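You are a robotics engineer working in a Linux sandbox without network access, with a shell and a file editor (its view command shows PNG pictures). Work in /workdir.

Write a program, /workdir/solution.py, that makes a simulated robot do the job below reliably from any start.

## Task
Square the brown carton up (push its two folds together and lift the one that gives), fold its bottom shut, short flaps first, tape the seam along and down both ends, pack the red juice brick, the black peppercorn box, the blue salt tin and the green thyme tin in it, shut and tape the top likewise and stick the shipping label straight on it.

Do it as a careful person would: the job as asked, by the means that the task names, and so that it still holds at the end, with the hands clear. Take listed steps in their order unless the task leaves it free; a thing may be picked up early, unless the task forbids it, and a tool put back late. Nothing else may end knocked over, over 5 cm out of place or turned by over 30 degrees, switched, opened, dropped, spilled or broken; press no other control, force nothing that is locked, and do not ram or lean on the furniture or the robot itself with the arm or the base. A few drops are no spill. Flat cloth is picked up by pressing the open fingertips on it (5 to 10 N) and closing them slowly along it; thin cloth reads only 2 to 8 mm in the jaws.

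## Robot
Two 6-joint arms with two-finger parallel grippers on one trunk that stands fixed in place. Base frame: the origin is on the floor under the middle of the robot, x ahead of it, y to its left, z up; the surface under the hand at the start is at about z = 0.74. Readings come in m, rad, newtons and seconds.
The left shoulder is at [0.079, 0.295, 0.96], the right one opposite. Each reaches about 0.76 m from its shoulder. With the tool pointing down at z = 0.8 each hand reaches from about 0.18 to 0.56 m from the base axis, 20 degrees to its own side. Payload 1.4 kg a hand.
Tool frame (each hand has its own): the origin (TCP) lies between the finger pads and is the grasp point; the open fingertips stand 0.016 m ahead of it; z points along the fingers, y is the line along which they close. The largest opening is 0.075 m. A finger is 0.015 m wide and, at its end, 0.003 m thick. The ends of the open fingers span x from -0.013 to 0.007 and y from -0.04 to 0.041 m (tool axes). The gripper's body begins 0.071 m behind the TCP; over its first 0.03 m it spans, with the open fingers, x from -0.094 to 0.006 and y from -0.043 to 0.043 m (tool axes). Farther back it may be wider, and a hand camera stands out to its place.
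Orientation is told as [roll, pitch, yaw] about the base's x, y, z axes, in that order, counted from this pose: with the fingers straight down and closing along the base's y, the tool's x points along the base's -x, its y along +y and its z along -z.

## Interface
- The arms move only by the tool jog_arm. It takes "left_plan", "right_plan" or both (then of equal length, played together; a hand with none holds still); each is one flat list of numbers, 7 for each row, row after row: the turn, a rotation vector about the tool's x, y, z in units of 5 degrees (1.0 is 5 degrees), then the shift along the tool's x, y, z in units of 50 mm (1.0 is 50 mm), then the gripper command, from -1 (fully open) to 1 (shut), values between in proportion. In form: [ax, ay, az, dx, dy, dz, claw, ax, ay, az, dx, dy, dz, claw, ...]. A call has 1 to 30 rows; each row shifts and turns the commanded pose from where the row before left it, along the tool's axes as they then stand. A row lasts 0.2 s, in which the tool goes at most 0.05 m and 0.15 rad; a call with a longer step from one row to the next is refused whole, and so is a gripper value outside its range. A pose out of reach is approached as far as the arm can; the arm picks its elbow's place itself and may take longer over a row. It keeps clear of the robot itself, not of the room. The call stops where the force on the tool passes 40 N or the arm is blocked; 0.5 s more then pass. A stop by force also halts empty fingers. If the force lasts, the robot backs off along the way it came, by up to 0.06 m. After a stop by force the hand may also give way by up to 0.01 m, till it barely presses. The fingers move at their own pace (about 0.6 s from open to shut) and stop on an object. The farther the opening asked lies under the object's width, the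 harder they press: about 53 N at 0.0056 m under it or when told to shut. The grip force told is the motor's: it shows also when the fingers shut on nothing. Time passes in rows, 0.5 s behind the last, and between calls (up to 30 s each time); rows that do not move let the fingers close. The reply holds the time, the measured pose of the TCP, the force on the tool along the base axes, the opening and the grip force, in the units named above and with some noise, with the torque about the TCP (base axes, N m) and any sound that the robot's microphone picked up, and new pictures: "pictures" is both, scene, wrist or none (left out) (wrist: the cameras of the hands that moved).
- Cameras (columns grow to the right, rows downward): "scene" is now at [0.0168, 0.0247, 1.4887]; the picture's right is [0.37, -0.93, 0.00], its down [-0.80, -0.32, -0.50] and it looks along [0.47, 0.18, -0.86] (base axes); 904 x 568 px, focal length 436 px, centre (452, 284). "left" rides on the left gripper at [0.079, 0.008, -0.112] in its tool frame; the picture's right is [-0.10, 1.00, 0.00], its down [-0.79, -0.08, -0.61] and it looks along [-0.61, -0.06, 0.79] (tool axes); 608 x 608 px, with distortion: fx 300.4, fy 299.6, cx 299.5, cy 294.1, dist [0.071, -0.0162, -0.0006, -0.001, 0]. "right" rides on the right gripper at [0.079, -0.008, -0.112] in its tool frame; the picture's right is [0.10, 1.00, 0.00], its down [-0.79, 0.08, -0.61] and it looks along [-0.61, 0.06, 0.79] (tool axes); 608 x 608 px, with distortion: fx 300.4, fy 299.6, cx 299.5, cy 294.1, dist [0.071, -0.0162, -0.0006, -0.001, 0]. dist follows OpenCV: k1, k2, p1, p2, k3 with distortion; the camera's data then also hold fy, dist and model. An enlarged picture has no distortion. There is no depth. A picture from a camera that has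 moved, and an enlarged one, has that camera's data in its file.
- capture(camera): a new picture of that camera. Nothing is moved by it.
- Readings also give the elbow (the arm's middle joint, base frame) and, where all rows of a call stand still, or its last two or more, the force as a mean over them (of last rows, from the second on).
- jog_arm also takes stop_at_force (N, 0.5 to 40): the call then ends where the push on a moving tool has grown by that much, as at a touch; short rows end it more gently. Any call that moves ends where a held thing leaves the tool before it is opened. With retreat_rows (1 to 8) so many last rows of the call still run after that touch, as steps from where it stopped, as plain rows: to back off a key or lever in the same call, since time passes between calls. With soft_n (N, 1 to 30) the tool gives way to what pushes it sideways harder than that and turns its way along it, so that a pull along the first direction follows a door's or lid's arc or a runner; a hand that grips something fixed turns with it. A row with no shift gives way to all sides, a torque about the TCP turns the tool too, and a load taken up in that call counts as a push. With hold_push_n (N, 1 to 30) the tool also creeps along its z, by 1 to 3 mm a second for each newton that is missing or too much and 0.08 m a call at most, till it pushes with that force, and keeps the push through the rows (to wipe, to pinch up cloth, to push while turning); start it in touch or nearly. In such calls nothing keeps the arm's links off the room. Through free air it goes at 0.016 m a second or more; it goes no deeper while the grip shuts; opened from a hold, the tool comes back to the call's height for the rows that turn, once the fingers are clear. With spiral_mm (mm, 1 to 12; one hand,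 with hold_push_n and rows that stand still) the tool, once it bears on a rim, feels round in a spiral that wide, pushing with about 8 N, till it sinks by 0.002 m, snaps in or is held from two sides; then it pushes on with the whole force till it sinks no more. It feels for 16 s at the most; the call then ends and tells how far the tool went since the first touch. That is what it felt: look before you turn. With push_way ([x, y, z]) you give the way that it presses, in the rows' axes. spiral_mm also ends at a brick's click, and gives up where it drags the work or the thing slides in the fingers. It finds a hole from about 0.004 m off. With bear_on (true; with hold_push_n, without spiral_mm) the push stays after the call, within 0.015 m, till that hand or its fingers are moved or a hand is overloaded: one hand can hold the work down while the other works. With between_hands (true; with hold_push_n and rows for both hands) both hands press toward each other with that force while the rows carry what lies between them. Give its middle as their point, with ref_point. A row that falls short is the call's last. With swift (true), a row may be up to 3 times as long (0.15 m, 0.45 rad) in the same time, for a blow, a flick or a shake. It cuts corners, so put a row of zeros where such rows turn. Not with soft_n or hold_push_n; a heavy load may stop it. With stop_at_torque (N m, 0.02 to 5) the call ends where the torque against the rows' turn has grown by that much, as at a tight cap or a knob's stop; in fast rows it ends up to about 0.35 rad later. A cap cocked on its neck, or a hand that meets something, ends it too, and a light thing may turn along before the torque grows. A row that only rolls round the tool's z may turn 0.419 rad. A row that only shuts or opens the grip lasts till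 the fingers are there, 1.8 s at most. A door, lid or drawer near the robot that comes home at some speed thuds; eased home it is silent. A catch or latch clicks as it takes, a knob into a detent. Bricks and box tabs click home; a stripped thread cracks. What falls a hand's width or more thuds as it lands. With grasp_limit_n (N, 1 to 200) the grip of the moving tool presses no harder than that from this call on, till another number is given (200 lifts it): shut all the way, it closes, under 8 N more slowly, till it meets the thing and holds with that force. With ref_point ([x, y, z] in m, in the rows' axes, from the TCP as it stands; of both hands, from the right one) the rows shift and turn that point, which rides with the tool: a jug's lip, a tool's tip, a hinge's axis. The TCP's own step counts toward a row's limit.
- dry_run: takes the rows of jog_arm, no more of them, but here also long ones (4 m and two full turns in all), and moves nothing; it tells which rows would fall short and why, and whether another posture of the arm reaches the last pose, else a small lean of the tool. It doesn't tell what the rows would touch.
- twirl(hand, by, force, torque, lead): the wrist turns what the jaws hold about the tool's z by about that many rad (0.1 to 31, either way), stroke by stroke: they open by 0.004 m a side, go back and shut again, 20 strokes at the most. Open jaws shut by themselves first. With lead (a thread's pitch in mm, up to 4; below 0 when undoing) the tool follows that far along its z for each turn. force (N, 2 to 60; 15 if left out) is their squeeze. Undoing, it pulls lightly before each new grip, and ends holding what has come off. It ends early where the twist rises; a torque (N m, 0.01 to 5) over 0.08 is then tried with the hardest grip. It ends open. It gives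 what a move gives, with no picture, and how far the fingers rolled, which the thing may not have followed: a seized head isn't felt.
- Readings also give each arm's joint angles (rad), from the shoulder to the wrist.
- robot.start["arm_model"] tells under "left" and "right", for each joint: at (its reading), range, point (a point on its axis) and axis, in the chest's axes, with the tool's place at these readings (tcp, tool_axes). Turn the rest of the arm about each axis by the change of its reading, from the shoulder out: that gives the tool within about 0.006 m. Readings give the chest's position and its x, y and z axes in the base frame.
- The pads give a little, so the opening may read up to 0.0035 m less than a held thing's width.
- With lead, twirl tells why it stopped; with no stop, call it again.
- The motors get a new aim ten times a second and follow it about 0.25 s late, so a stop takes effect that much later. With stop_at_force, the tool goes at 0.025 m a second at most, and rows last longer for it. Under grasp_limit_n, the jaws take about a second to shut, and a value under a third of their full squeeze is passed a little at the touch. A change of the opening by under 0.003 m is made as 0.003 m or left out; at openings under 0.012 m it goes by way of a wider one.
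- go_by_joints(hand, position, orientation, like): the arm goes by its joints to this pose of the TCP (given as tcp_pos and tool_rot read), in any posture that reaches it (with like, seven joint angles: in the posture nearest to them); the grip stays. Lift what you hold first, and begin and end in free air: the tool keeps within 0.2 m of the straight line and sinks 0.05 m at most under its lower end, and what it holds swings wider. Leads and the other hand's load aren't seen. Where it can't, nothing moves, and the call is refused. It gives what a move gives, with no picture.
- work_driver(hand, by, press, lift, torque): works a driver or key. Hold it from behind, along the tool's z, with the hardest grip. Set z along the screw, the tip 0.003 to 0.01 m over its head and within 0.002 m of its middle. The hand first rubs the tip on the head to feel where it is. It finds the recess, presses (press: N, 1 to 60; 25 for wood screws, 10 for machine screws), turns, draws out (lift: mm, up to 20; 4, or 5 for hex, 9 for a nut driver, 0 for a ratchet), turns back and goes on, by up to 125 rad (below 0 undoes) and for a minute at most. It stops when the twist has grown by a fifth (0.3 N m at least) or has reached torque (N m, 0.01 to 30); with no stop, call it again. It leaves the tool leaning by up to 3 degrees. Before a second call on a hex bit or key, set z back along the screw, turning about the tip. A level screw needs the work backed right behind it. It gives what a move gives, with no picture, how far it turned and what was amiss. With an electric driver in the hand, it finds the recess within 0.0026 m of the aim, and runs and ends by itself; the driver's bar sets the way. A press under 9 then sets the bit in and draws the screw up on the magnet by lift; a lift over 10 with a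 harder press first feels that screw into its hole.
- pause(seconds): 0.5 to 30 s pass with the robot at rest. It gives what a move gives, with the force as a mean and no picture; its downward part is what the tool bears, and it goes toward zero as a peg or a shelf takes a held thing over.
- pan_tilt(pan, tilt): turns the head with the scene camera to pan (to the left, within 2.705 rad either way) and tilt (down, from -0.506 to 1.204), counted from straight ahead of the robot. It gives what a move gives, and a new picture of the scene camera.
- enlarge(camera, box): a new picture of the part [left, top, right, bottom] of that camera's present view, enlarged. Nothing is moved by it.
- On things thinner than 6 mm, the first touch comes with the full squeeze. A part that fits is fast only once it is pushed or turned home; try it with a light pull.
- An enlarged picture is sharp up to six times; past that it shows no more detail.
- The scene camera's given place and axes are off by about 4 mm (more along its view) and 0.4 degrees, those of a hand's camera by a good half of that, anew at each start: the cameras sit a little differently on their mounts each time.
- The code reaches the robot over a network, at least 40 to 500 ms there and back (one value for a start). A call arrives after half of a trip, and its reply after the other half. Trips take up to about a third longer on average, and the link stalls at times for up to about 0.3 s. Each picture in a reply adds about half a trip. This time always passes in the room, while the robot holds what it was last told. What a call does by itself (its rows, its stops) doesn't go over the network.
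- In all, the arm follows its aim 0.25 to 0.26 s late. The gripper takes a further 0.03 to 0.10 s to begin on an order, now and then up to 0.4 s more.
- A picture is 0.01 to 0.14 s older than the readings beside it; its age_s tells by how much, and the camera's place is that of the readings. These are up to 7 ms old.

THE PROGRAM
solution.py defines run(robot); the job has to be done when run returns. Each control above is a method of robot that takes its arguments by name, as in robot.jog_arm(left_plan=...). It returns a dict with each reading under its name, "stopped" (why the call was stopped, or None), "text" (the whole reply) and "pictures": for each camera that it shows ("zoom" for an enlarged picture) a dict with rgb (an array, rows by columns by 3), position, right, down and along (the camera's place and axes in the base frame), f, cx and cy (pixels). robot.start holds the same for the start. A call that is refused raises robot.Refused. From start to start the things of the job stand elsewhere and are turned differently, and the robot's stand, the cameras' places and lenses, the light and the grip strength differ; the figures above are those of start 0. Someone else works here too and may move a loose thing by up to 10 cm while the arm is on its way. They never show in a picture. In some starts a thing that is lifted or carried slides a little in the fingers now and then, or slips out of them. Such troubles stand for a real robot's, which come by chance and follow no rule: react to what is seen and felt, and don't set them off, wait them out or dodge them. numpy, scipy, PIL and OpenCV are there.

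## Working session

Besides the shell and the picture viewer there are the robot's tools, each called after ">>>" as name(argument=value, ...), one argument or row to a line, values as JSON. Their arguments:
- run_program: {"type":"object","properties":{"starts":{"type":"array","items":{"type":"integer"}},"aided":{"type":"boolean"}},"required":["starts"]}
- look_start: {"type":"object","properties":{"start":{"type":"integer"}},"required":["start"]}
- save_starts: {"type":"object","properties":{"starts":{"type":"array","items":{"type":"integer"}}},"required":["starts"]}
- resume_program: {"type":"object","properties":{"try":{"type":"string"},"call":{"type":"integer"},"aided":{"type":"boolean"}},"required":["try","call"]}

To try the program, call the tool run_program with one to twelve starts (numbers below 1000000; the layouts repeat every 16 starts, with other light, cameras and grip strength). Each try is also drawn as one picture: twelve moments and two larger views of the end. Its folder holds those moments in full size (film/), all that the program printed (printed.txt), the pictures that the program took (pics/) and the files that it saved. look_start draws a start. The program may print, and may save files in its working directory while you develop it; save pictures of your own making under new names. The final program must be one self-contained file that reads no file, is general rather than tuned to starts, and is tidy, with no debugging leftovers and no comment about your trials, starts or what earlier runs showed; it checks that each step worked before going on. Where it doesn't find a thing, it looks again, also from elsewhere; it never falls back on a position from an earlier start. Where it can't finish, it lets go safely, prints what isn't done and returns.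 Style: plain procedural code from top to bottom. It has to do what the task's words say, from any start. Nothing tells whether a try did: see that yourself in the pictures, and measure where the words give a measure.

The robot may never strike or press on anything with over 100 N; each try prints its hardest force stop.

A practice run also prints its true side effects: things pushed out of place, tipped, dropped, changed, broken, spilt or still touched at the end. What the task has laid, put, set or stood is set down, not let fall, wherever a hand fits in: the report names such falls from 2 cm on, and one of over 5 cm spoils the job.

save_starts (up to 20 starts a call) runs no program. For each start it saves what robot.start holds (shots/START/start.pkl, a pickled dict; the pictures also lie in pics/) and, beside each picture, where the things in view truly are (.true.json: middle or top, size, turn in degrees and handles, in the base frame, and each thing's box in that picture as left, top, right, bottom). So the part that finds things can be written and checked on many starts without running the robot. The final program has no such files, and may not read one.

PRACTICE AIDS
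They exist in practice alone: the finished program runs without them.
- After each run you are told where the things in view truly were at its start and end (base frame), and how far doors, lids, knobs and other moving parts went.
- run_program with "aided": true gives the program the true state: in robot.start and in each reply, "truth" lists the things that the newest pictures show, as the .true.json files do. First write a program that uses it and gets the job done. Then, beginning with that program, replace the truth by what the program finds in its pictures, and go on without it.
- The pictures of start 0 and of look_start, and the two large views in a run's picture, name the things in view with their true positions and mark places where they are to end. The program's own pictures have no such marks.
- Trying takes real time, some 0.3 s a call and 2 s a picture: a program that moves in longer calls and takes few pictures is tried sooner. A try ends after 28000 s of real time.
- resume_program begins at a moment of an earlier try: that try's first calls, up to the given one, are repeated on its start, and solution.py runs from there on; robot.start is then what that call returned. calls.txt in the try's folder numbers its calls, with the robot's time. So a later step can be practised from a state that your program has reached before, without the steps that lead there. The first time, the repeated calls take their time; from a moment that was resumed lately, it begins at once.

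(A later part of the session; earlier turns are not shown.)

>>> run_program(
  starts=[98,103,104,105,106,107,114,120,121,130,136,137],
  aided=true,
)

```text
start 98: the program ran to its end; ended at 2213 s after 1297 calls; force stops 0; side effects: none; picture: runs/118_start98/film.png
truly, at the start (base frame, m): brown carton middle [0.368, -0.245, 0.742], turned -166.0 degrees; red juice brick middle [0.421, -0.031, 0.758], turned -65.0 degrees; brown carton inside top [0.357, -0.199, 0.818], turned -166.0 degrees; black peppercorn box middle [0.576, -0.089, 0.755], turned -54.0 degrees; blue salt tin middle [0.504, -0.121, 0.76], turned 34.0 degrees; green thyme tin middle [0.653, -0.038, 0.759], turned 104.0 degrees; shipping label middle [0.627, -0.218, 0.815], turned -128.0 degrees; brown carton back wall middle [0.222, -0.28, 0.751], turned to 178.0 degrees (shut 90.0, open 0.0); brown carton back top flap middle [0.243, -0.369, 0.751], turned to 0.0 degrees (shut 90.0, open 0.0); brown carton back bottom flap middle [0.2, -0.191, 0.751], turned to 0.0 degrees (shut 90.0, open 0.0); brown carton front bottom flap middle [0.346, -0.156, 0.742], turned to 0.0 degrees (shut 90.0, open 0.0); brown carton left bottom flap middle [0.376, -0.153, 0.748], turned to 0.0 degrees (shut 90.0, open 0.0); brown carton right bottom flap middle [0.172, -0.202, 0.744], turned to -0.0 degrees (shut 90.0, open 0.0); brown carton left wall middle [0.397, -0.238, 0.748], turned to 2.0 degrees (shut 90.0, open 0.0); brown carton front top flap middle [0.389, -0.334, 0.742], turned to 0.0 degrees (shut 90.0, open 0.0); brown carton left top flap middle [0.417, -0.323, 0.748], turned to 0.0 degrees (shut 90.0, open 0.0)
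truly, at the end (base frame, m): brown carton middle [0.477, 0.04, 0.795], turned -25.0 degrees; red juice brick middle [0.414, 0.013, 0.765], turned -26.0 degrees; black peppercorn box middle [0.387, -0.046, 0.762], turned -23.0 degrees; blue salt tin middle [0.478, -0.014, 0.766], turned -55.0 degrees; shipping label middle [0.663, -0.219, 0.815], turned -128.0 degrees; red tape gun middle [0.23, -0.452, 0.769], turned 52.0 degrees; leaflet middle [0.539, -0.583, 0.873], turned -138.0 degrees; brown carton back top flap middle [0.433, -0.067, 0.848], turned to 90.3 degrees (shut 90.0, open 0.0)
truly, parts that move: brown carton back wall turns from 90 (shut) to 0 (open) degrees: 178 at the start, 45 to 178 on the way, 92.5 at the end; brown carton back top flap turns from 90 (shut) to 0 (open) degrees: 0 at the start, -2.4 to 90.4 on the way, 90.3 at the end; brown carton back bottom flap turns from 90 (shut) to 0 (open) degrees: 0 at the start, -88.4 to 90.3 on the way, 90 at the end; brown carton front bottom flap turns from 90 (shut) to 0 (open) degrees: 0 at the start, -2.2 to 90.3 on the way, 90 at the end; brown carton left bottom flap turns from 90 (shut) to 0 (open) degrees: 0 at the start, -3.2 to 95.4 on the way, 89.7 at the end; brown carton right bottom flap turns from 90 (shut) to 0 (open) degrees: -0 at the start, -0 to 94.7 on the way, 89.7 at the end; brown carton left wall turns from 90 (shut) to 0 (open) degrees: 2 at the start, 2 to 135 on the way, 87.5 at the end; brown carton front top flap turns from 90 (shut) to 0 (open) degrees: 0 at the start, -84.5 to 90.3 on the way, 90.3 at the end
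Stopped, as the roller has run off the carton. Not done: taping the top, putting the gun back, putting the feeder back, sticking the label on.

start 103: the program ran to its end; ended at 1645 s after 931 calls; force stops 0; side effects: none; picture: runs/118_start103/film.png
truly, at the start (base frame, m): brown carton middle [0.391, -0.005, 0.742], turned -87.0 degrees; red juice brick middle [0.307, 0.318, 0.758], turned 68.0 degrees; brown carton inside top [0.344, -0.008, 0.818], turned -87.0 degrees; black peppercorn box middle [0.524, 0.302, 0.755], turned 74.0 degrees; blue salt tin middle [0.318, 0.199, 0.76], turned 167.0 degrees; green thyme tin middle [0.189, 0.181, 0.759], turned -144.0 degrees; shipping label middle [0.549, 0.15, 0.815], turned -92.0 degrees; brown carton left bottom flap middle [0.302, 0.02, 0.748], turned to 0.0 degrees (shut 90.0, open 0.0); brown carton front bottom flap middle [0.3, -0.01, 0.742], turned to 0.0 degrees (shut 90.0, open 0.0); brown carton back bottom flap middle [0.307, -0.16, 0.751], turned to 0.0 degrees (shut 90.0, open 0.0); brown carton left wall middle [0.39, 0.025, 0.748], turned to 2.0 degrees (shut 90.0, open 0.0); brown carton back wall middle [0.398, -0.155, 0.751], turned to 178.0 degrees (shut 90.0, open 0.0); brown carton left top flap middle [0.477, 0.029, 0.748], turned to 0.0 degrees (shut 90.0, open 0.0); label feeder middle [0.575, 0.149, 0.777], turned -92.0 degrees; brown carton front top flap middle [0.482, -0.001, 0.742], turned to 0.0 degrees (shut 90.0, open 0.0); brown carton back top flap middle [0.489, -0.151, 0.751], turned to 0.0 degrees (shut 90.0, open 0.0)
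truly, at the end (base frame, m): brown carton middle [0.48, 0.029, 0.795], turned -32.0 degrees; black peppercorn box middle [0.376, -0.035, 0.762], turned -42.0 degrees; shipping label middle [0.467, -0.017, 0.85], turned -122.0 degrees; red tape gun middle [0.389, -0.366, 0.769], turned 25.0 degrees; blue thyme pot middle [0.325, -0.57, 0.76], turned 90.0 degrees; purple shallot pot middle [0.25, -0.57, 0.76], turned 90.0 degrees
truly, parts that move: brown carton left bottom flap turns from 90 (shut) to 0 (open) degrees: 0 at the start, -0.1 to 100.8 on the way, 89.7 at the end; brown carton front bottom flap turns from 90 (shut) to 0 (open) degrees: 0 at the start, -3.2 to 90.3 on the way, 90 at the end; brown carton back bottom flap turns from 90 (shut) to 0 (open) degrees: 0 at the start, -88.2 to 90.3 on the way, 90 at the end; brown carton left wall turns from 90 (shut) to 0 (open) degrees: 2 at the start, 2 to 135 on the way, 89.8 at the end; brown carton back wall turns from 90 (shut) to 0 (open) degrees: 178 at the start, 45 to 178 on the way, 90.2 at the end; brown carton left top flap turns from 90 (shut) to 0 (open) degrees: 0 at the start, -116.2 to 107.3 on the way, 89.9 at the end; brown carton front top flap turns from 90 (shut) to 0 (open) degrees: 0 at the start, -93.6 to 90.3 on the way, 90.2 at the end; brown carton back top flap turns from 90 (shut) to 0 (open) degrees: 0 at the start, -2.2 to 90.3 on the way, 90.2 at the end

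start 104: the program ran to its end; ended at 634 s after 410 calls; force stops 0; side effects: none; picture: runs/118_start104/film.png
truly, at the start (base frame, m): brown carton middle [0.251, -0.18, 0.742], turned -135.0 degrees; red juice brick middle [0.415, -0.086, 0.758], turned 83.0 degrees; brown carton inside top [0.218, -0.147, 0.818], turned -135.0 degrees; black peppercorn box middle [0.42, 0.15, 0.755], turned -49.0 degrees; blue salt tin middle [0.529, -0.017, 0.76], turned 35.0 degrees; green thyme tin middle [0.366, -0.004, 0.759], turned -91.0 degrees; shipping label middle [0.495, -0.142, 0.815], turned -135.0 degrees; brown carton left top flap middle [0.334, -0.221, 0.748], turned to 0.0 degrees (shut 90.0, open 0.0); brown carton front top flap middle [0.316, -0.245, 0.742], turned to 0.0 degrees (shut 90.0, open 0.0); brown carton left wall middle [0.272, -0.159, 0.748], turned to 2.0 degrees (shut 90.0, open 0.0); label feeder middle [0.513, -0.16, 0.777], turned -135.0 degrees; brown carton left bottom flap middle [0.21, -0.097, 0.748], turned to 0.0 degrees (shut 90.0, open 0.0); brown carton front bottom flap middle [0.186, -0.116, 0.742], turned to 0.0 degrees (shut 90.0, open 0.0); brown carton back top flap middle [0.21, -0.351, 0.751], turned to 0.0 degrees (shut 90.0, open 0.0); brown carton back wall middle [0.145, -0.286, 0.751], turned to 178.0 degrees (shut 90.0, open 0.0); leaflet middle [0.455, -0.533, 0.873], turned -135.0 degrees
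truly, at the end (base frame, m): brown carton middle [0.251, -0.18, 0.742], turned -135.0 degrees; red juice brick middle [0.185, -0.717, 0.758], turned -108.0 degrees; brown carton inside top [0.218, -0.147, 0.818], turned -135.0 degrees; black peppercorn box middle [0.419, 0.153, 0.755], turned -56.0 degrees; blue salt tin middle [0.293, -0.78, 0.76], turned -9.0 degrees; green thyme tin middle [0.183, -0.572, 0.759], turned -156.0 degrees; shipping label middle [0.311, -0.471, 0.815], turned -129.0 degrees; label feeder middle [0.331, -0.487, 0.777], turned -129.0 degrees; brown carton back top flap middle [0.21, -0.351, 0.751], turned to 0.0 degrees (shut 90.0, open 0.0); leaflet middle [0.471, -0.577, 0.873], turned -135.0 degrees; brown carton front top flap middle [0.316, -0.245, 0.742], turned to 0.0 degrees (shut 90.0, open 0.0); brown carton left top flap middle [0.334, -0.221, 0.748], turned to 0.0 degrees (shut 90.0, open 0.0); brown carton back wall middle [0.145, -0.286, 0.751], turned to 178.0 degrees (shut 90.0, open 0.0)
truly, parts that move: brown carton left top flap turns from 90 (shut) to 0 (open) degrees: 0 at the start, 0 to 0 on the way, 0 at the end; brown carton front top flap turns from 90 (shut) to 0 (open) degrees: 0 at the start, 0 to 0 on the way, 0 at the end; brown carton left wall turns from 90 (shut) to 0 (open) degrees: 2 at the start, 2 to 2 on the way, 2 at the end; brown carton left bottom flap turns from 90 (shut) to 0 (open) degrees: 0 at the start, 0 to 0 on the way, 0 at the end; brown carton front bottom flap turns from 90 (shut) to 0 (open) degrees: 0 at the start, 0 to 0 on the way, 0 at the end; brown carton back top flap turns from 90 (shut) to 0 (open) degrees: 0 at the start, 0 to 0 on the way, 0 at the end; brown carton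 back wall turns from 90 (shut) to 0 (open) degrees: 178 at the start, 178 to 178 on the way, 178 at the end; brown carton back bottom flap turns from 90 (shut) to 0 (open) degrees: 0 at the start, 0 to 0 on the way, 0 at the end
Stopped, as the label cannot be made out. Not done: making room, squaring the carton up, standing it bottom up, folding the bottom, taping the bottom, turning the carton over, packing, folding the top, taping the top, putting the gun back, putting the feeder back, sticking the label on.

start 105: the program ran to its end; ended at 822 s after 517 calls; force stops 1, the hardest at 40 N; side effects: none; picture: runs/118_start105/film.png
truly, at the start (base frame, m): brown carton middle [0.251, -0.18, 0.742], turned -135.0 degrees; red juice brick middle [0.53, 0.056, 0.758], turned -106.0 degrees; brown carton inside top [0.218, -0.147, 0.818], turned -135.0 degrees; black peppercorn box middle [0.285, 0.013, 0.755], turned 167.0 degrees; blue salt tin middle [0.408, 0.168, 0.76], turned 38.0 degrees; green thyme tin middle [0.431, -0.234, 0.759], turned 127.0 degrees; shipping label middle [0.495, -0.141, 0.815], turned -135.0 degrees; brown carton left top flap middle [0.334, -0.221, 0.748], turned to 0.0 degrees (shut 90.0, open 0.0); brown carton front top flap middle [0.316, -0.245, 0.742], turned to 0.0 degrees (shut 90.0, open 0.0); brown carton left bottom flap middle [0.21, -0.097, 0.748], turned to 0.0 degrees (shut 90.0, open 0.0); brown carton left wall middle [0.272, -0.159, 0.748], turned to 2.0 degrees (shut 90.0, open 0.0); brown carton back top flap middle [0.21, -0.351, 0.751], turned to 0.0 degrees (shut 90.0, open 0.0); brown carton front bottom flap middle [0.186, -0.116, 0.742], turned to 0.0 degrees (shut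 90.0, open 0.0); brown carton back wall middle [0.145, -0.286, 0.751], turned to 178.0 degrees (shut 90.0, open 0.0); label feeder middle [0.513, -0.16, 0.777], turned -135.0 degrees; brown carton back bottom flap middle [0.08, -0.222, 0.751], turned to 0.0 degrees (shut 90.0, open 0.0)
truly, at the end (base frame, m): brown carton middle [0.251, -0.18, 0.742], turned -135.0 degrees; red juice brick middle [0.201, -0.511, 0.758], turned 129.0 degrees; brown carton inside top [0.218, -0.147, 0.818], turned -135.0 degrees; black peppercorn box middle [0.184, -0.571, 0.755], turned 121.0 degrees; blue salt tin middle [0.205, -0.687, 0.76], turned -49.0 degrees; green thyme tin middle [0.223, -0.778, 0.759], turned -105.0 degrees; shipping label middle [0.292, -0.483, 0.815], turned -124.0 degrees; label feeder middle [0.313, -0.498, 0.777], turned -124.0 degrees; leaflet middle [0.471, -0.565, 0.873], turned -132.0 degrees; brown carton back top flap middle [0.21, -0.351, 0.751], turned to 0.0 degrees (shut 90.0, open 0.0); brown carton front top flap middle [0.316, -0.245, 0.742], turned to 0.0 degrees (shut 90.0, open 0.0); brown carton left top flap middle [0.334, -0.221, 0.748], turned to 0.0 degrees (shut 90.0, open 0.0); brown carton back wall middle [0.145, -0.286, 0.751], turned to 178.0 degrees (shut 90.0, open 0.0)
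truly, parts that move: brown carton left top flap turns from 90 (shut) to 0 (open) degrees: 0 at the start, 0 to 0 on the way, 0 at the end; brown carton front top flap turns from 90 (shut) to 0 (open) degrees: 0 at the start, 0 to 0 on the way, 0 at the end; brown carton left bottom flap turns from 90 (shut) to 0 (open) degrees: 0 at the start, 0 to 0 on the way, 0 at the end; brown carton left wall turns from 90 (shut) to 0 (open) degrees: 2 at the start, 2 to 2 on the way, 2 at the end; brown carton back top flap turns from 90 (shut) to 0 (open) degrees: 0 at the start, 0 to 0 on the way, 0 at the end; brown carton front bottom flap turns from 90 (shut) to 0 (open) degrees: 0 at the start, 0 to 0 on the way, 0 at the end; brown carton back wall turns from 90 (shut) to 0 (open) degrees: 178 at the start, 178 to 178 on the way, 178 at the end; brown carton back bottom flap turns from 90 (shut) to 0 (open) degrees: 0 at the start, 0 to 0 on the way, 0 at the end
Stopped, as the label is not to be seen. Not done: making room, squaring the carton up, standing it bottom up, folding the bottom, taping the bottom, turning the carton over, packing, folding the top, taping the top, putting the gun back, putting the feeder back, sticking the label on.

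start 106: the program ran to its end; ended at 1434 s after 931 calls; force stops 0; side effects: none; picture: runs/118_start106/film.png
truly, at the start (base frame, m): brown carton middle [0.355, 0.0, 0.742], turned -90.0 degrees; red juice brick middle [0.311, 0.171, 0.758], turned 97.0 degrees; brown carton inside top [0.308, 0.0, 0.818], turned -90.0 degrees; black peppercorn box middle [0.47, 0.322, 0.755], turned 13.0 degrees; blue salt tin middle [0.259, 0.268, 0.76], turned -166.0 degrees; green thyme tin middle [0.357, 0.312, 0.759], turned 159.0 degrees; shipping label middle [0.5, 0.2, 0.815], turned -90.0 degrees; brown carton front bottom flap middle [0.264, 0.0, 0.742], turned to 0.0 degrees (shut 90.0, open 0.0); brown carton left bottom flap middle [0.268, 0.03, 0.748], turned to 0.0 degrees (shut 90.0, open 0.0); brown carton left wall middle [0.355, 0.03, 0.748], turned to 2.0 degrees (shut 90.0, open 0.0); brown carton back bottom flap middle [0.264, -0.15, 0.751], turned to 0.0 degrees (shut 90.0, open 0.0); brown carton back wall middle [0.355, -0.15, 0.751], turned to 178.0 degrees (shut 90.0, open 0.0); label feeder middle [0.526, 0.2, 0.777], turned -90.0 degrees; brown carton left top flap middle [0.442, 0.03, 0.748], turned to 0.0 degrees (shut 90.0, open 0.0); brown carton front top flap middle [0.446, 0.0, 0.742], turned to 0.0 degrees (shut 90.0, open 0.0); brown carton back top flap middle [0.446, -0.15, 0.751], turned to 0.0 degrees (shut 90.0, open 0.0)
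truly, at the end (base frame, m): brown carton middle [0.392, -0.094, 0.795], turned 147.0 degrees; green thyme tin middle [0.438, -0.068, 0.765], turned 126.0 degrees; shipping label middle [0.461, -0.013, 0.85], turned -123.0 degrees; red tape gun middle [0.411, -0.385, 0.769], turned 11.0 degrees; blue thyme pot middle [0.325, -0.57, 0.76], turned 90.0 degrees; purple shallot pot middle [0.25, -0.57, 0.76], turned 90.0 degrees
truly, parts that move: brown carton front bottom flap turns from 90 (shut) to 0 (open) degrees: 0 at the start, -3 to 90.3 on the way, 90 at the end; brown carton left bottom flap turns from 90 (shut) to 0 (open) degrees: 0 at the start, -0.2 to 98.3 on the way, 89.7 at the end; brown carton left wall turns from 90 (shut) to 0 (open) degrees: 2 at the start, 2 to 135 on the way, 89.9 at the end; brown carton back bottom flap turns from 90 (shut) to 0 (open) degrees: 0 at the start, -85.5 to 90.3 on the way, 90 at the end; brown carton back wall turns from 90 (shut) to 0 (open) degrees: 178 at the start, 45 to 178 on the way, 90.1 at the end; brown carton left top flap turns from 90 (shut) to 0 (open) degrees: 0 at the start, -4.5 to 92.4 on the way, 89.9 at the end; brown carton front top flap turns from 90 (shut) to 0 (open) degrees: 0 at the start, -1.7 to 90.3 on the way, 90.2 at the end; brown carton back top flap turns from 90 (shut) to 0 (open) degrees: 0 at the start, -96.1 to 90.3 on the way, 90.2 at the end

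start 107: the program ran to its end; ended at 1662 s after 898 calls; force stops 0; side effects: none; picture: runs/118_start107/film.png
truly, at the start (base frame, m): brown carton middle [0.405, 0.05, 0.742], turned -90.0 degrees; red juice brick middle [0.497, 0.362, 0.758], turned -11.0 degrees; brown carton inside top [0.358, 0.05, 0.818], turned -90.0 degrees; black peppercorn box middle [0.27, 0.383, 0.755], turned 103.0 degrees; blue salt tin middle [0.415, 0.213, 0.76], turned -22.0 degrees; green thyme tin middle [0.334, 0.237, 0.759], turned -35.0 degrees; shipping label middle [0.55, 0.25, 0.815], turned -90.0 degrees; brown carton back bottom flap middle [0.314, -0.1, 0.751], turned to 0.0 degrees (shut 90.0, open 0.0); brown carton front bottom flap middle [0.314, 0.05, 0.742], turned to 0.0 degrees (shut 90.0, open 0.0); brown carton left bottom flap middle [0.318, 0.08, 0.748], turned to 0.0 degrees (shut 90.0, open 0.0); brown carton back wall middle [0.405, -0.1, 0.751], turned to 178.0 degrees (shut 90.0, open 0.0); brown carton left wall middle [0.405, 0.08, 0.748], turned to 2.0 degrees (shut 90.0, open 0.0); label feeder middle [0.576, 0.25, 0.777], turned -90.0 degrees; brown carton left top flap middle [0.492, 0.08, 0.748], turned to 0.0 degrees (shut 90.0, open 0.0); brown carton back top flap middle [0.496, -0.1, 0.751], turned to 0.0 degrees (shut 90.0, open 0.0); brown carton front top flap middle [0.496, 0.05, 0.742], turned to 0.0 degrees (shut 90.0, open 0.0)
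truly, at the end (base frame, m): brown carton middle [0.476, 0.034, 0.795], turned -37.0 degrees; blue salt tin middle [0.47, -0.015, 0.766], turned -62.0 degrees; green thyme tin middle [0.429, -0.065, 0.765], turned -69.0 degrees; shipping label middle [0.458, -0.013, 0.85], turned -126.0 degrees; purple shallot pot middle [0.3, -0.52, 0.76], turned 90.0 degrees; red tape gun middle [0.451, -0.333, 0.769], turned 11.0 degrees; blue thyme pot middle [0.375, -0.52, 0.76], turned 90.0 degrees; black vinegar pot middle [0.45, -0.52, 0.76], turned 90.0 degrees
truly, parts that move: brown carton back bottom flap turns from 90 (shut) to 0 (open) degrees: 0 at the start, -88.2 to 90.3 on the way, 90 at the end; brown carton front bottom flap turns from 90 (shut) to 0 (open) degrees: 0 at the start, -2 to 90.3 on the way, 90 at the end; brown carton left bottom flap turns from 90 (shut) to 0 (open) degrees: 0 at the start, -0.3 to 98.7 on the way, 89.7 at the end; brown carton back wall turns from 90 (shut) to 0 (open) degrees: 178 at the start, 45 to 178 on the way, 90.3 at the end; brown carton left wall turns from 90 (shut) to 0 (open) degrees: 2 at the start, 2 to 135 on the way, 89.7 at the end; brown carton left top flap turns from 90 (shut) to 0 (open) degrees: 0 at the start, -113.5 to 107.6 on the way, 89.9 at the end; brown carton back top flap turns from 90 (shut) to 0 (open) degrees: 0 at the start, -2.1 to 90.3 on the way, 90.2 at the end; brown carton front top flap turns from 90 (shut) to 0 (open) degrees: 0 at the start, -86.7 to 90.3 on the way, 90.2 at the end

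start 114: the program ran to its end; ended at 2041 s after 1186 calls; force stops 0; side effects: none; picture: runs/118_start114/film.png
truly, at the start (base frame, m): brown carton middle [0.368, -0.245, 0.742], turned -166.0 degrees; red juice brick middle [0.421, -0.031, 0.758], turned -65.0 degrees; brown carton inside top [0.357, -0.199, 0.818], turned -166.0 degrees; black peppercorn box middle [0.576, -0.089, 0.755], turned -54.0 degrees; blue salt tin middle [0.504, -0.121, 0.76], turned 34.0 degrees; green thyme tin middle [0.653, -0.038, 0.759], turned 104.0 degrees; shipping label middle [0.627, -0.218, 0.815], turned -128.0 degrees; brown carton back wall middle [0.222, -0.28, 0.751], turned to 178.0 degrees (shut 90.0, open 0.0); brown carton left wall middle [0.397, -0.238, 0.748], turned to 2.0 degrees (shut 90.0, open 0.0); brown carton back bottom flap middle [0.2, -0.191, 0.751], turned to 0.0 degrees (shut 90.0, open 0.0); brown carton back top flap middle [0.243, -0.369, 0.751], turned to 0.0 degrees (shut 90.0, open 0.0); brown carton front bottom flap middle [0.346, -0.156, 0.742], turned to 0.0 degrees (shut 90.0, open 0.0); brown carton left bottom flap middle [0.376, -0.153, 0.748], turned to 0.0 degrees (shut 90.0, open 0.0); brown carton front top flap middle [0.389, -0.334, 0.742], turned to 0.0 degrees (shut 90.0, open 0.0); brown carton left top flap middle [0.417, -0.323, 0.748], turned to 0.0 degrees (shut 90.0, open 0.0); brown carton right bottom flap middle [0.172, -0.202, 0.744], turned to -0.0 degrees (shut 90.0, open 0.0)
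truly, at the end (base frame, m): brown carton middle [0.452, -0.131, 0.795], turned -41.0 degrees; brown carton inside top [0.401, -0.188, 0.748], turned -41.0 degrees; shipping label middle [0.433, -0.172, 0.85], turned -128.0 degrees; brown carton back top flap middle [0.38, -0.221, 0.848], turned to 90.2 degrees (shut 90.0, open 0.0); brown carton right top flap middle [0.454, -0.237, 0.844], turned to 89.9 degrees (shut 90.0, open 0.0); brown carton back wall middle [0.354, -0.25, 0.795], turned to 92.3 degrees (shut 90.0, open 0.0); brown carton left top flap middle [0.352, -0.144, 0.844], turned to 89.9 degrees (shut 90.0, open 0.0); brown carton front top flap middle [0.426, -0.159, 0.848], turned to 90.2 degrees (shut 90.0, open 0.0); brown carton right wall middle [0.483, -0.261, 0.795], turned to 87.7 degrees (shut 90.0, open 0.0); brown carton left wall middle [0.323, -0.12, 0.795], turned to 87.7 degrees (shut 90.0, open 0.0); brown carton back bottom flap middle [0.38, -0.221, 0.742], turned to 90.0 degrees (shut 90.0, open 0.0); red tape gun middle [0.168, -0.565, 0.769], turned -43.0 degrees; brown carton right bottom flap middle [0.454, -0.237, 0.745], turned to 89.7 degrees (shut 90.0, open 0.0); leaflet middle [0.544, -0.586, 0.873], turned -136.0 degrees
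truly, parts that move: brown carton back wall turns from 90 (shut) to 0 (open) degrees: 178 at the start, 45 to 178 on the way, 92.3 at the end; brown carton left wall turns from 90 (shut) to 0 (open) degrees: 2 at the start, 2 to 135 on the way, 87.7 at the end; brown carton back bottom flap turns from 90 (shut) to 0 (open) degrees: 0 at the start, -88.1 to 90.3 on the way, 90 at the end; brown carton back top flap turns from 90 (shut) to 0 (open) degrees: 0 at the start, -1.2 to 90.3 on the way, 90.2 at the end; brown carton front bottom flap turns from 90 (shut) to 0 (open) degrees: 0 at the start, -3.9 to 90.3 on the way, 90 at the end; brown carton left bottom flap turns from 90 (shut) to 0 (open) degrees: 0 at the start, 0 to 95.2 on the way, 89.7 at the end; brown carton front top flap turns from 90 (shut) to 0 (open) degrees: 0 at the start, -89 to 90.3 on the way, 90.2 at the end; brown carton left top flap turns from 90 (shut) to 0 (open) degrees: 0 at the start, -110.8 to 96.6 on the way, 89.9 at the end

start 120: the program ran to its end; ended at 1980 s after 1087 calls; force stops 0; side effects: none; picture: runs/118_start120/film.png
truly, at the start (base frame, m): brown carton middle [0.251, -0.18, 0.742], turned -135.0 degrees; red juice brick middle [0.415, -0.086, 0.758], turned 83.0 degrees; brown carton inside top [0.218, -0.147, 0.818], turned -135.0 degrees; black peppercorn box middle [0.42, 0.15, 0.755], turned -49.0 degrees; blue salt tin middle [0.529, -0.017, 0.76], turned 35.0 degrees; green thyme tin middle [0.366, -0.004, 0.759], turned -91.0 degrees; shipping label middle [0.495, -0.141, 0.815], turned -135.0 degrees; brown carton front top flap middle [0.316, -0.245, 0.742], turned to 0.0 degrees (shut 90.0, open 0.0); brown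 carton left top flap middle [0.334, -0.221, 0.748], turned to 0.0 degrees (shut 90.0, open 0.0); brown carton left bottom flap middle [0.21, -0.097, 0.748], turned to 0.0 degrees (shut 90.0, open 0.0); brown carton back top flap middle [0.21, -0.351, 0.751], turned to 0.0 degrees (shut 90.0, open 0.0); brown carton left wall middle [0.272, -0.159, 0.748], turned to 2.0 degrees (shut 90.0, open 0.0); brown carton back wall middle [0.145, -0.286, 0.751], turned to 178.0 degrees (shut 90.0, open 0.0); brown carton front bottom flap middle [0.186, -0.116, 0.742], turned to 0.0 degrees (shut 90.0, open 0.0); brown carton back bottom flap middle [0.08, -0.222, 0.751], turned to 0.0 degrees (shut 90.0, open 0.0); label feeder middle [0.513, -0.16, 0.777], turned -135.0 degrees
truly, at the end (base frame, m): brown carton middle [0.468, 0.021, 0.795], turned -25.0 degrees; red juice brick middle [0.402, -0.006, 0.765], turned -26.0 degrees; brown carton inside top [0.435, -0.049, 0.748], turned -25.0 degrees; black peppercorn box middle [0.418, 0.154, 0.755], turned -56.0 degrees; blue salt tin middle [0.237, -0.799, 0.76], turned -35.0 degrees; green thyme tin middle [0.135, -0.512, 0.759], turned -123.0 degrees; shipping label middle [0.255, -0.468, 0.815], turned -109.0 degrees; brown carton back top flap middle [0.403, -0.118, 0.886], turned to 0.3 degrees (shut 90.0, open 0.0); label feeder middle [0.28, -0.477, 0.777], turned -109.0 degrees; leaflet middle [0.466, -0.558, 0.873], turned -135.0 degrees
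truly, parts that move: brown carton front top flap turns from 90 (shut) to 0 (open) degrees: 0 at the start, -93.5 to 3 on the way, -47.4 at the end; brown carton left top flap turns from 90 (shut) to 0 (open) degrees: 0 at the start, -109.9 to 0.4 on the way, -48.5 at the end; brown carton left bottom flap turns from 90 (shut) to 0 (open) degrees: 0 at the start, 0 to 100.1 on the way, 89.7 at the end; brown carton back top flap turns from 90 (shut) to 0 (open) degrees: 0 at the start, -2.3 to 2.1 on the way, 0.3 at the end; brown carton left wall turns from 90 (shut) to 0 (open) degrees: 2 at the start, 2 to 135 on the way, 89.8 at the end; brown carton back wall turns from 90 (shut) to 0 (open) degrees: 178 at the start, 45 to 178 on the way, 90.2 at the end; brown carton front bottom flap turns from 90 (shut) to 0 (open) degrees: 0 at the start, -4.7 to 90.3 on the way, 90 at the end; brown carton back bottom flap turns from 90 (shut) to 0 (open) degrees: 0 at the start, -89.5 to 90.3 on the way, 90 at the end
Stopped, as the black peppercorn box does not lie as it did. Not done: packing, folding the top, taping the top, putting the gun back, putting the feeder back, sticking the label on.

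start 121: the program ran to its end; ended at 2019 s after 1193 calls; force stops 0; side effects: none; picture: runs/118_start121/film.png
truly, at the start (base frame, m): brown carton middle [0.251, -0.18, 0.742], turned -135.0 degrees; red juice brick middle [0.53, 0.056, 0.758], turned -106.0 degrees; brown carton inside top [0.218, -0.147, 0.818], turned -135.0 degrees; black peppercorn box middle [0.285, 0.013, 0.755], turned 167.0 degrees; blue salt tin middle [0.408, 0.167, 0.76], turned 38.0 degrees; green thyme tin middle [0.431, -0.234, 0.759], turned 127.0 degrees; shipping label middle [0.495, -0.142, 0.815], turned -135.0 degrees; brown carton left top flap middle [0.334, -0.221, 0.748], turned to 0.0 degrees (shut 90.0, open 0.0); brown carton front top flap middle [0.316, -0.245, 0.742], turned to 0.0 degrees (shut 90.0, open 0.0); brown carton left wall middle [0.272, -0.159, 0.748], turned to 2.0 degrees (shut 90.0, open 0.0); label feeder middle [0.513, -0.16, 0.777], turned -135.0 degrees; brown carton left bottom flap middle [0.21, -0.097, 0.748], turned to 0.0 degrees (shut 90.0, open 0.0); brown carton back top flap middle [0.21, -0.351, 0.751], turned to 0.0 degrees (shut 90.0, open 0.0); brown carton front bottom flap middle [0.186, -0.116, 0.742], turned to 0.0 degrees (shut 90.0, open 0.0); brown carton back wall middle [0.145, -0.286, 0.751], turned to 178.0 degrees (shut 90.0, open 0.0); leaflet middle [0.455, -0.533, 0.873], turned -135.0 degrees
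truly, at the end (base frame, m): brown carton middle [0.487, 0.122, 0.795], turned -36.0 degrees; black peppercorn box middle [0.382, 0.059, 0.762], turned 146.0 degrees; green thyme tin middle [0.444, 0.016, 0.765], turned -154.0 degrees; shipping label middle [0.551, -0.167, 0.815], turned -134.0 degrees; leaflet middle [0.455, -0.533, 0.873], turned -135.0 degrees
truly, parts that move: brown carton left top flap turns from 90 (shut) to 0 (open) degrees: 0 at the start, -112 to 103.9 on the way, 89.9 at the end; brown carton front top flap turns from 90 (shut) to 0 (open) degrees: 0 at the start, -93.5 to 90.3 on the way, 90.3 at the end; brown carton left wall turns from 90 (shut) to 0 (open) degrees: 2 at the start, 2 to 135 on the way, 87.4 at the end; brown carton left bottom flap turns from 90 (shut) to 0 (open) degrees: 0 at the start, -13.4 to 101.4 on the way, 89.7 at the end; brown carton back top flap turns from 90 (shut) to 0 (open) degrees: 0 at the start, -1.3 to 90.3 on the way, 90.3 at the end; brown carton front bottom flap turns from 90 (shut) to 0 (open) degrees: 0 at the start, -4.9 to 90.3 on the way, 90 at the end; brown carton back wall turns from 90 (shut) to 0 (open) degrees: 178 at the start, 45 to 178 on the way, 92.6 at the end; brown carton back bottom flap turns from 90 (shut) to 0 (open) degrees: 0 at the start, -90.8 to 90.3 on the way, 90 at the end
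Stopped, as the label's feeder is not back in its place. Not done: putting the feeder back, sticking the label on.

start 130: the program ran to its end; ended at 2293 s after 1179 calls; force stops 0; side effects: none; picture: runs/118_start130/film.png
truly, at the start (base frame, m): brown carton middle [0.368, -0.245, 0.742], turned -166.0 degrees; red juice brick middle [0.421, -0.031, 0.758], turned -65.0 degrees; brown carton inside top [0.357, -0.199, 0.818], turned -166.0 degrees; black peppercorn box middle [0.576, -0.088, 0.755], turned -53.0 degrees; blue salt tin middle [0.504, -0.12, 0.76], turned 34.0 degrees; green thyme tin middle [0.653, -0.038, 0.759], turned 104.0 degrees; shipping label middle [0.627, -0.218, 0.815], turned -128.0 degrees; brown carton left wall middle [0.397, -0.238, 0.748], turned to 2.0 degrees (shut 90.0, open 0.0); brown carton front bottom flap middle [0.346, -0.156, 0.742], turned to 0.0 degrees (shut 90.0, open 0.0); brown carton left bottom flap middle [0.376, -0.153, 0.748], turned to 0.0 degrees (shut 90.0, open 0.0); brown carton back wall middle [0.222, -0.28, 0.751], turned to 178.0 degrees (shut 90.0, open 0.0); brown carton left top flap middle [0.417, -0.323, 0.748], turned to 0.0 degrees (shut 90.0, open 0.0); brown carton front top flap middle [0.389, -0.334, 0.742], turned to 0.0 degrees (shut 90.0, open 0.0); brown carton back bottom flap middle [0.2, -0.191, 0.751], turned to 0.0 degrees (shut 90.0, open 0.0); brown carton back top flap middle [0.243, -0.369, 0.751], turned to 0.0 degrees (shut 90.0, open 0.0); brown carton right bottom flap middle [0.172, -0.202, 0.744], turned to -0.0 degrees (shut 90.0, open 0.0)
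truly, at the end (base frame, m): brown carton middle [0.49, -0.124, 0.795], turned -29.0 degrees; blue salt tin middle [0.502, -0.184, 0.767], turned -21.0 degrees; shipping label middle [0.473, -0.166, 0.85], turned -119.0 degrees; brown carton back top flap middle [0.439, -0.228, 0.848], turned to 90.2 degrees (shut 90.0, open 0.0); brown carton left top flap middle [0.396, -0.157, 0.844], turned to 89.9 degrees (shut 90.0, open 0.0); brown carton back wall middle [0.42, -0.261, 0.795], turned to 92.6 degrees (shut 90.0, open 0.0); brown carton right top flap middle [0.514, -0.228, 0.844], turned to 89.9 degrees (shut 90.0, open 0.0); brown carton front top flap middle [0.471, -0.157, 0.848], turned to 90.2 degrees (shut 90.0, open 0.0); brown carton left wall middle [0.362, -0.14, 0.795], turned to 87.4 degrees (shut 90.0, open 0.0); brown carton right wall middle [0.548, -0.245, 0.795], turned to 87.4 degrees (shut 90.0, open 0.0); leaflet middle [0.539, -0.584, 0.873], turned -138.0 degrees; red tape gun middle [0.157, -0.556, 0.769], turned -44.0 degrees; brown carton back bottom flap middle [0.439, -0.228, 0.742], turned to 90.0 degrees (shut 90.0, open 0.0)
truly, parts that move: brown carton left wall turns from 90 (shut) to 0 (open) degrees: 2 at the start, 2 to 135 on the way, 87.4 at the end; brown carton front bottom flap turns from 90 (shut) to 0 (open) degrees: 0 at the start, -2.8 to 90.3 on the way, 90 at the end; brown carton left bottom flap turns from 90 (shut) to 0 (open) degrees: 0 at the start, -0.3 to 96.9 on the way, 89.7 at the end; brown carton back wall turns from 90 (shut) to 0 (open) degrees: 178 at the start, 45 to 178 on the way, 92.6 at the end; brown carton left top flap turns from 90 (shut) to 0 (open) degrees: 0 at the start, -109.3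 to 102.7 on the way, 89.9 at the end; brown carton front top flap turns from 90 (shut) to 0 (open) degrees: 0 at the start, -93.4 to 90.3 on the way, 90.2 at the end; brown carton back bottom flap turns from 90 (shut) to 0 (open) degrees: 0 at the start, -87.7 to 90.3 on the way, 90 at the end; brown carton back top flap turns from 90 (shut) to 0 (open) degrees: 0 at the start, -1.8 to 90.3 on the way, 90.2 at the end

start 136: the program ran to its end; ended at 637 s after 408 calls; force stops 1, the hardest at 40 N; side effects: none; picture: runs/118_start136/film.png
truly, at the start (base frame, m): brown carton middle [0.251, -0.18, 0.742], turned -135.0 degrees; red juice brick middle [0.415, -0.086, 0.758], turned 83.0 degrees; brown carton inside top [0.218, -0.147, 0.818], turned -135.0 degrees; black peppercorn box middle [0.42, 0.15, 0.755], turned -49.0 degrees; blue salt tin middle [0.529, -0.017, 0.76], turned 35.0 degrees; green thyme tin middle [0.366, -0.004, 0.759], turned -91.0 degrees; shipping label middle [0.495, -0.141, 0.815], turned -135.0 degrees; brown carton left top flap middle [0.334, -0.221, 0.748], turned to 0.0 degrees (shut 90.0, open 0.0); brown carton front top flap middle [0.316, -0.245, 0.742], turned to 0.0 degrees (shut 90.0, open 0.0); brown carton left bottom flap middle [0.21, -0.097, 0.748], turned to 0.0 degrees (shut 90.0, open 0.0); brown carton left wall middle [0.272, -0.159, 0.748], turned to 2.0 degrees (shut 90.0, open 0.0); brown carton back top flap middle [0.21, -0.351, 0.751], turned to 0.0 degrees (shut 90.0, open 0.0); brown carton back wall middle [0.145, -0.286, 0.751], turned to 178.0 degrees (shut 90.0, open 0.0); brown carton front bottom flap middle [0.186, -0.116, 0.742], turned to 0.0 degrees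 (shut 90.0, open 0.0); brown carton back bottom flap middle [0.08, -0.222, 0.751], turned to 0.0 degrees (shut 90.0, open 0.0); label feeder middle [0.513, -0.16, 0.777], turned -135.0 degrees
truly, at the end (base frame, m): brown carton middle [0.251, -0.18, 0.742], turned -135.0 degrees; red juice brick middle [0.204, -0.697, 0.758], turned -104.0 degrees; brown carton inside top [0.218, -0.147, 0.818], turned -135.0 degrees; black peppercorn box middle [0.415, 0.158, 0.755], turned -56.0 degrees; blue salt tin middle [0.257, -0.812, 0.76], turned -14.0 degrees; green thyme tin middle [0.19, -0.572, 0.759], turned -158.0 degrees; shipping label middle [0.313, -0.474, 0.815], turned -124.0 degrees; label feeder middle [0.334, -0.488, 0.777], turned -124.0 degrees; brown carton back top flap middle [0.21, -0.351, 0.751], turned to 0.0 degrees (shut 90.0, open 0.0); leaflet middle [0.475, -0.583, 0.873], turned -136.0 degrees; brown carton front top flap middle [0.316, -0.245, 0.742], turned to 0.0 degrees (shut 90.0, open 0.0); brown carton left top flap middle [0.334, -0.221, 0.748], turned to 0.0 degrees (shut 90.0, open 0.0); brown carton back wall middle [0.145, -0.286, 0.751], turned to 178.0 degrees (shut 90.0, open 0.0)
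truly, parts that move: brown carton left top flap turns from 90 (shut) to 0 (open) degrees: 0 at the start, 0 to 0 on the way, 0 at the end; brown carton front top flap turns from 90 (shut) to 0 (open) degrees: 0 at the start, 0 to 0 on the way, 0 at the end; brown carton left bottom flap turns from 90 (shut) to 0 (open) degrees: 0 at the start, 0 to 0 on the way, 0 at the end; brown carton left wall turns from 90 (shut) to 0 (open) degrees: 2 at the start, 2 to 2 on the way, 2 at the end; brown carton back top flap turns from 90 (shut) to 0 (open) degrees: 0 at the start, 0 to 0 on the way, 0 at the end; brown carton back wall turns from 90 (shut) to 0 (open) degrees: 178 at the start, 178 to 178 on the way, 178 at the end; brown carton front bottom flap turns from 90 (shut) to 0 (open) degrees: 0 at the start, 0 to 0 on the way, 0 at the end; brown carton back bottom flap turns from 90 (shut) to 0 (open) degrees: 0 at the start, 0 to 0 on the way, 0 at the end
Stopped, as the label cannot be made out. Not done: making room, squaring the carton up, standing it bottom up, folding the bottom, taping the bottom, turning the carton over, packing, folding the top, taping the top, putting the gun back, putting the feeder back, sticking the label on.

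start 137: the program ran to its end; ended at 2417 s after 1266 calls; force stops 1, the hardest at 40 N; side effects: none; picture: runs/118_start137/film.png
truly, at the start (base frame, m): brown carton middle [0.251, -0.18, 0.742], turned -135.0 degrees; red juice brick middle [0.53, 0.056, 0.758], turned -106.0 degrees; brown carton inside top [0.218, -0.147, 0.818], turned -135.0 degrees; black peppercorn box middle [0.285, 0.013, 0.755], turned 167.0 degrees; blue salt tin middle [0.408, 0.167, 0.76], turned 38.0 degrees; green thyme tin middle [0.431, -0.234, 0.759], turned 127.0 degrees; shipping label middle [0.495, -0.142, 0.815], turned -135.0 degrees; brown carton left top flap middle [0.334, -0.221, 0.748], turned to 0.0 degrees (shut 90.0, open 0.0); brown carton front top flap middle [0.316, -0.245, 0.742], turned to 0.0 degrees (shut 90.0, open 0.0); brown carton left wall middle [0.272, -0.159, 0.748], turned to 2.0 degrees (shut 90.0, open 0.0); brown carton back top flap middle [0.21, -0.351, 0.751], turned to 0.0 degrees (shut 90.0, open 0.0); brown carton left bottom flap middle [0.21, -0.097, 0.748], turned to 0.0 degrees (shut 90.0, open 0.0); brown carton back wall middle [0.145, -0.286, 0.751], turned to 178.0 degrees (shut 90.0, open 0.0); brown carton front bottom flap middle [0.186, -0.116, 0.742], turned to 0.0 degrees (shut 90.0, open 0.0); label feeder middle [0.513, -0.16, 0.777], turned -135.0 degrees; brown carton back bottom flap middle [0.08, -0.222, 0.751], turned to 0.0 degrees (shut 90.0, open 0.0)
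truly, at the end (base frame, m): brown carton middle [0.495, 0.115, 0.795], turned -40.0 degrees; black peppercorn box middle [0.387, 0.057, 0.762], turned 142.0 degrees; green thyme tin middle [0.448, 0.009, 0.766], turned -58.0 degrees; shipping label middle [0.545, -0.165, 0.815], turned -134.0 degrees; leaflet middle [0.473, -0.56, 0.873], turned -135.0 degrees
truly, parts that move: brown carton left top flap turns from 90 (shut) to 0 (open) degrees: 0 at the start, -107.7 to 103.5 on the way, 89.9 at the end; brown carton front top flap turns from 90 (shut) to 0 (open) degrees: 0 at the start, -88.1 to 90.3 on the way, 90.2 at the end; brown carton left wall turns from 90 (shut) to 0 (open) degrees: 2 at the start, 2 to 135 on the way, 87.4 at the end; brown carton back top flap turns from 90 (shut) to 0 (open) degrees: 0 at the start, -0.6 to 90.3 on the way, 90.3 at the end; brown carton left bottom flap turns from 90 (shut) to 0 (open) degrees: 0 at the start, -4 to 95.9 on the way, 89.7 at the end; brown carton back wall turns from 90 (shut) to 0 (open) degrees: 178 at the start, 45 to 178 on the way, 92.6 at the end; brown carton front bottom flap turns from 90 (shut) to 0 (open) degrees: 0 at the start, -2.7 to 90.3 on the way, 90 at the end; brown carton back bottom flap turns from 90 (shut) to 0 (open) degrees: 0 at the start, -88.4 to 90.3 on the way, 90 at the end
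Stopped, as the label's feeder is not back in its place. Not done: putting the feeder back, sticking the label on.
```

```bash
cd /workdir; cp -r src old/src_118; cat > fd.py <<'E'
import sys,re,glob,numpy as np
for s in sys.argv[2:]:
    out=[];home=None;ch=''
    for l in open('runs/%s_start%s/log.txt'%(sys.argv[1],s)):
        m=re.match(r'  at label +([\d.]+)? +\[ *(\S+) +(\S+) .*?\] (-?\d+) err \[ *(\S+) +(\S+) .*\] (\S+)',l)
        if m:
            p=np.array([float(m[2])-int(m[5])/1e3,float(m[3])-int(m[6])/1e3]);a=int(m[4])-float(m[7])
            if home is None: home=p,np.radians(a)
            d=p-home[0];c,n=np.cos(home[1]),np.sin(home[1]);t='(%d,%d,%d)'%(1e3*(c*d[0]+n*d[1]),1e3*(-n*d[0]+c*d[1]),a-np.degrees(home[1]))
            if not out or not out[-1].startswith('('): out.append(t)
        if l.startswith('  chose'): ch=re.sub(r'[ \[\]]','',l.split('[')[1].split(']')[0])
        if l.startswith('  shove label'): out.append(l.split()[2][0]+':'+ch)
        if l.startswith('BEGIN putting the feeder'): out.append('\n   BACK')
        if l.startswith('TROUBLE') and out and out[-1][1]==':': out[-1]+='!'
    print(s,' '.join(out))
E
python fd.py 118 104 105 120 121 136 137
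```

```text
104 (0,0,0) r:55,0,0,1 (31,0,1) r:-20,45,0,0.7 (41,-59,12) r:-20,45,0,0.7! (44,-80,12) r:-20,45,0,0.7! (46,-98,12) r:-20,45,0,0.7! (49,-117,14) r:-20,45,0,0.7! (51,-135,14) r:-20,45,0,0.7! (54,-153,15) r:-20,45,0,0.7 (78,-238,22) r:30,45,0,1 (103,-362,6)
105 (0,0,0) r:55,0,0,1 (32,0,0) r:-20,45,0,0.7! (33,-18,4) r:-20,45,0,0.7 (40,-75,13) r:-20,45,0,0.7! (48,-118,13) r:-20,45,0,0.7! (48,-118,13) r:-20,45,0,0.7! (50,-139,13) r:-20,45,0,0.7! (54,-162,13) r:-20,45,0,0.7! (57,-184,13) r:-20,30,0,0.7! (60,-215,13) r:-20,30,0,0.7 (83,-302,13) r:-20,30,0,0.7 (99,-385,11)
120 (0,0,0) r:55,0,0,1 (30,0,0) r:-20,45,0,0.7 (41,-66,11) r:-20,45,0,0.7 (48,-114,14) r:-20,45,0,0.7! (50,-133,13) r:-20,45,0,0.7! (53,-154,13) r:-20,45,0,0.7! (56,-176,14) r:-20,45,0,0.7! (61,-202,14) r:-20,30,0,0.7 (78,-299,19) r:-10,-15,180,1.35 (62,-400,26)
121 (0,0,0) r:55,0,0,1 (27,0,1) r:-20,15,0,0.7! (26,-36,9) r:-20,0,0,0.7 (40,-138,3) r:-20,0,0,0.7! (43,-178,3) r:-20,0,0,0.7 (54,-278,4) r:30,45,0,1 (61,-366,4) 
   BACK (61,-366,4) r:30,15,0,1 (55,-213,0) r:55,0,0,1 (58,-120,1) r:55,15,180,0.7 (57,22,1)
136 (0,0,0) r:55,0,0,1 (29,0,1) r:-20,45,0,0.7 (40,-59,12) r:-20,45,0,0.7! (49,-99,13) r:-20,45,0,0.7! (52,-120,14) r:-20,45,0,0.7! (52,-120,14) r:-20,45,0,0.7! (54,-134,14) r:-20,45,0,0.7! (79,-209,24) r:-20,30,0,0.7! (83,-232,17) r:30,45,0,1 (108,-363,10)
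137 (0,0,0) r:55,0,0,1 (30,0,1) r:-20,45,0,0.7 (41,-62,12) r:-20,45,0,0.7 (49,-132,12) r:-20,45,0,0.7! (51,-153,13) r:-20,45,0,0.7! (54,-175,14) r:-20,45,0,0.7! (54,-175,13) r:-20,45,0,0.7! (55,-182,14) r:-20,45,0,0.7 (65,-230,16) r:-20,30,0,0.7 (83,-328,19) r:-10,-15,180,1.35 (69,-404,23) 
   BACK (69,-404,23) r:0,0,180,1.35 (61,-305,11) r:45,15,0,1.35 (51,-158,0) r:55,0,0,1 (52,-116,0) r:55,15,180,0.7 (51,19,0)
```

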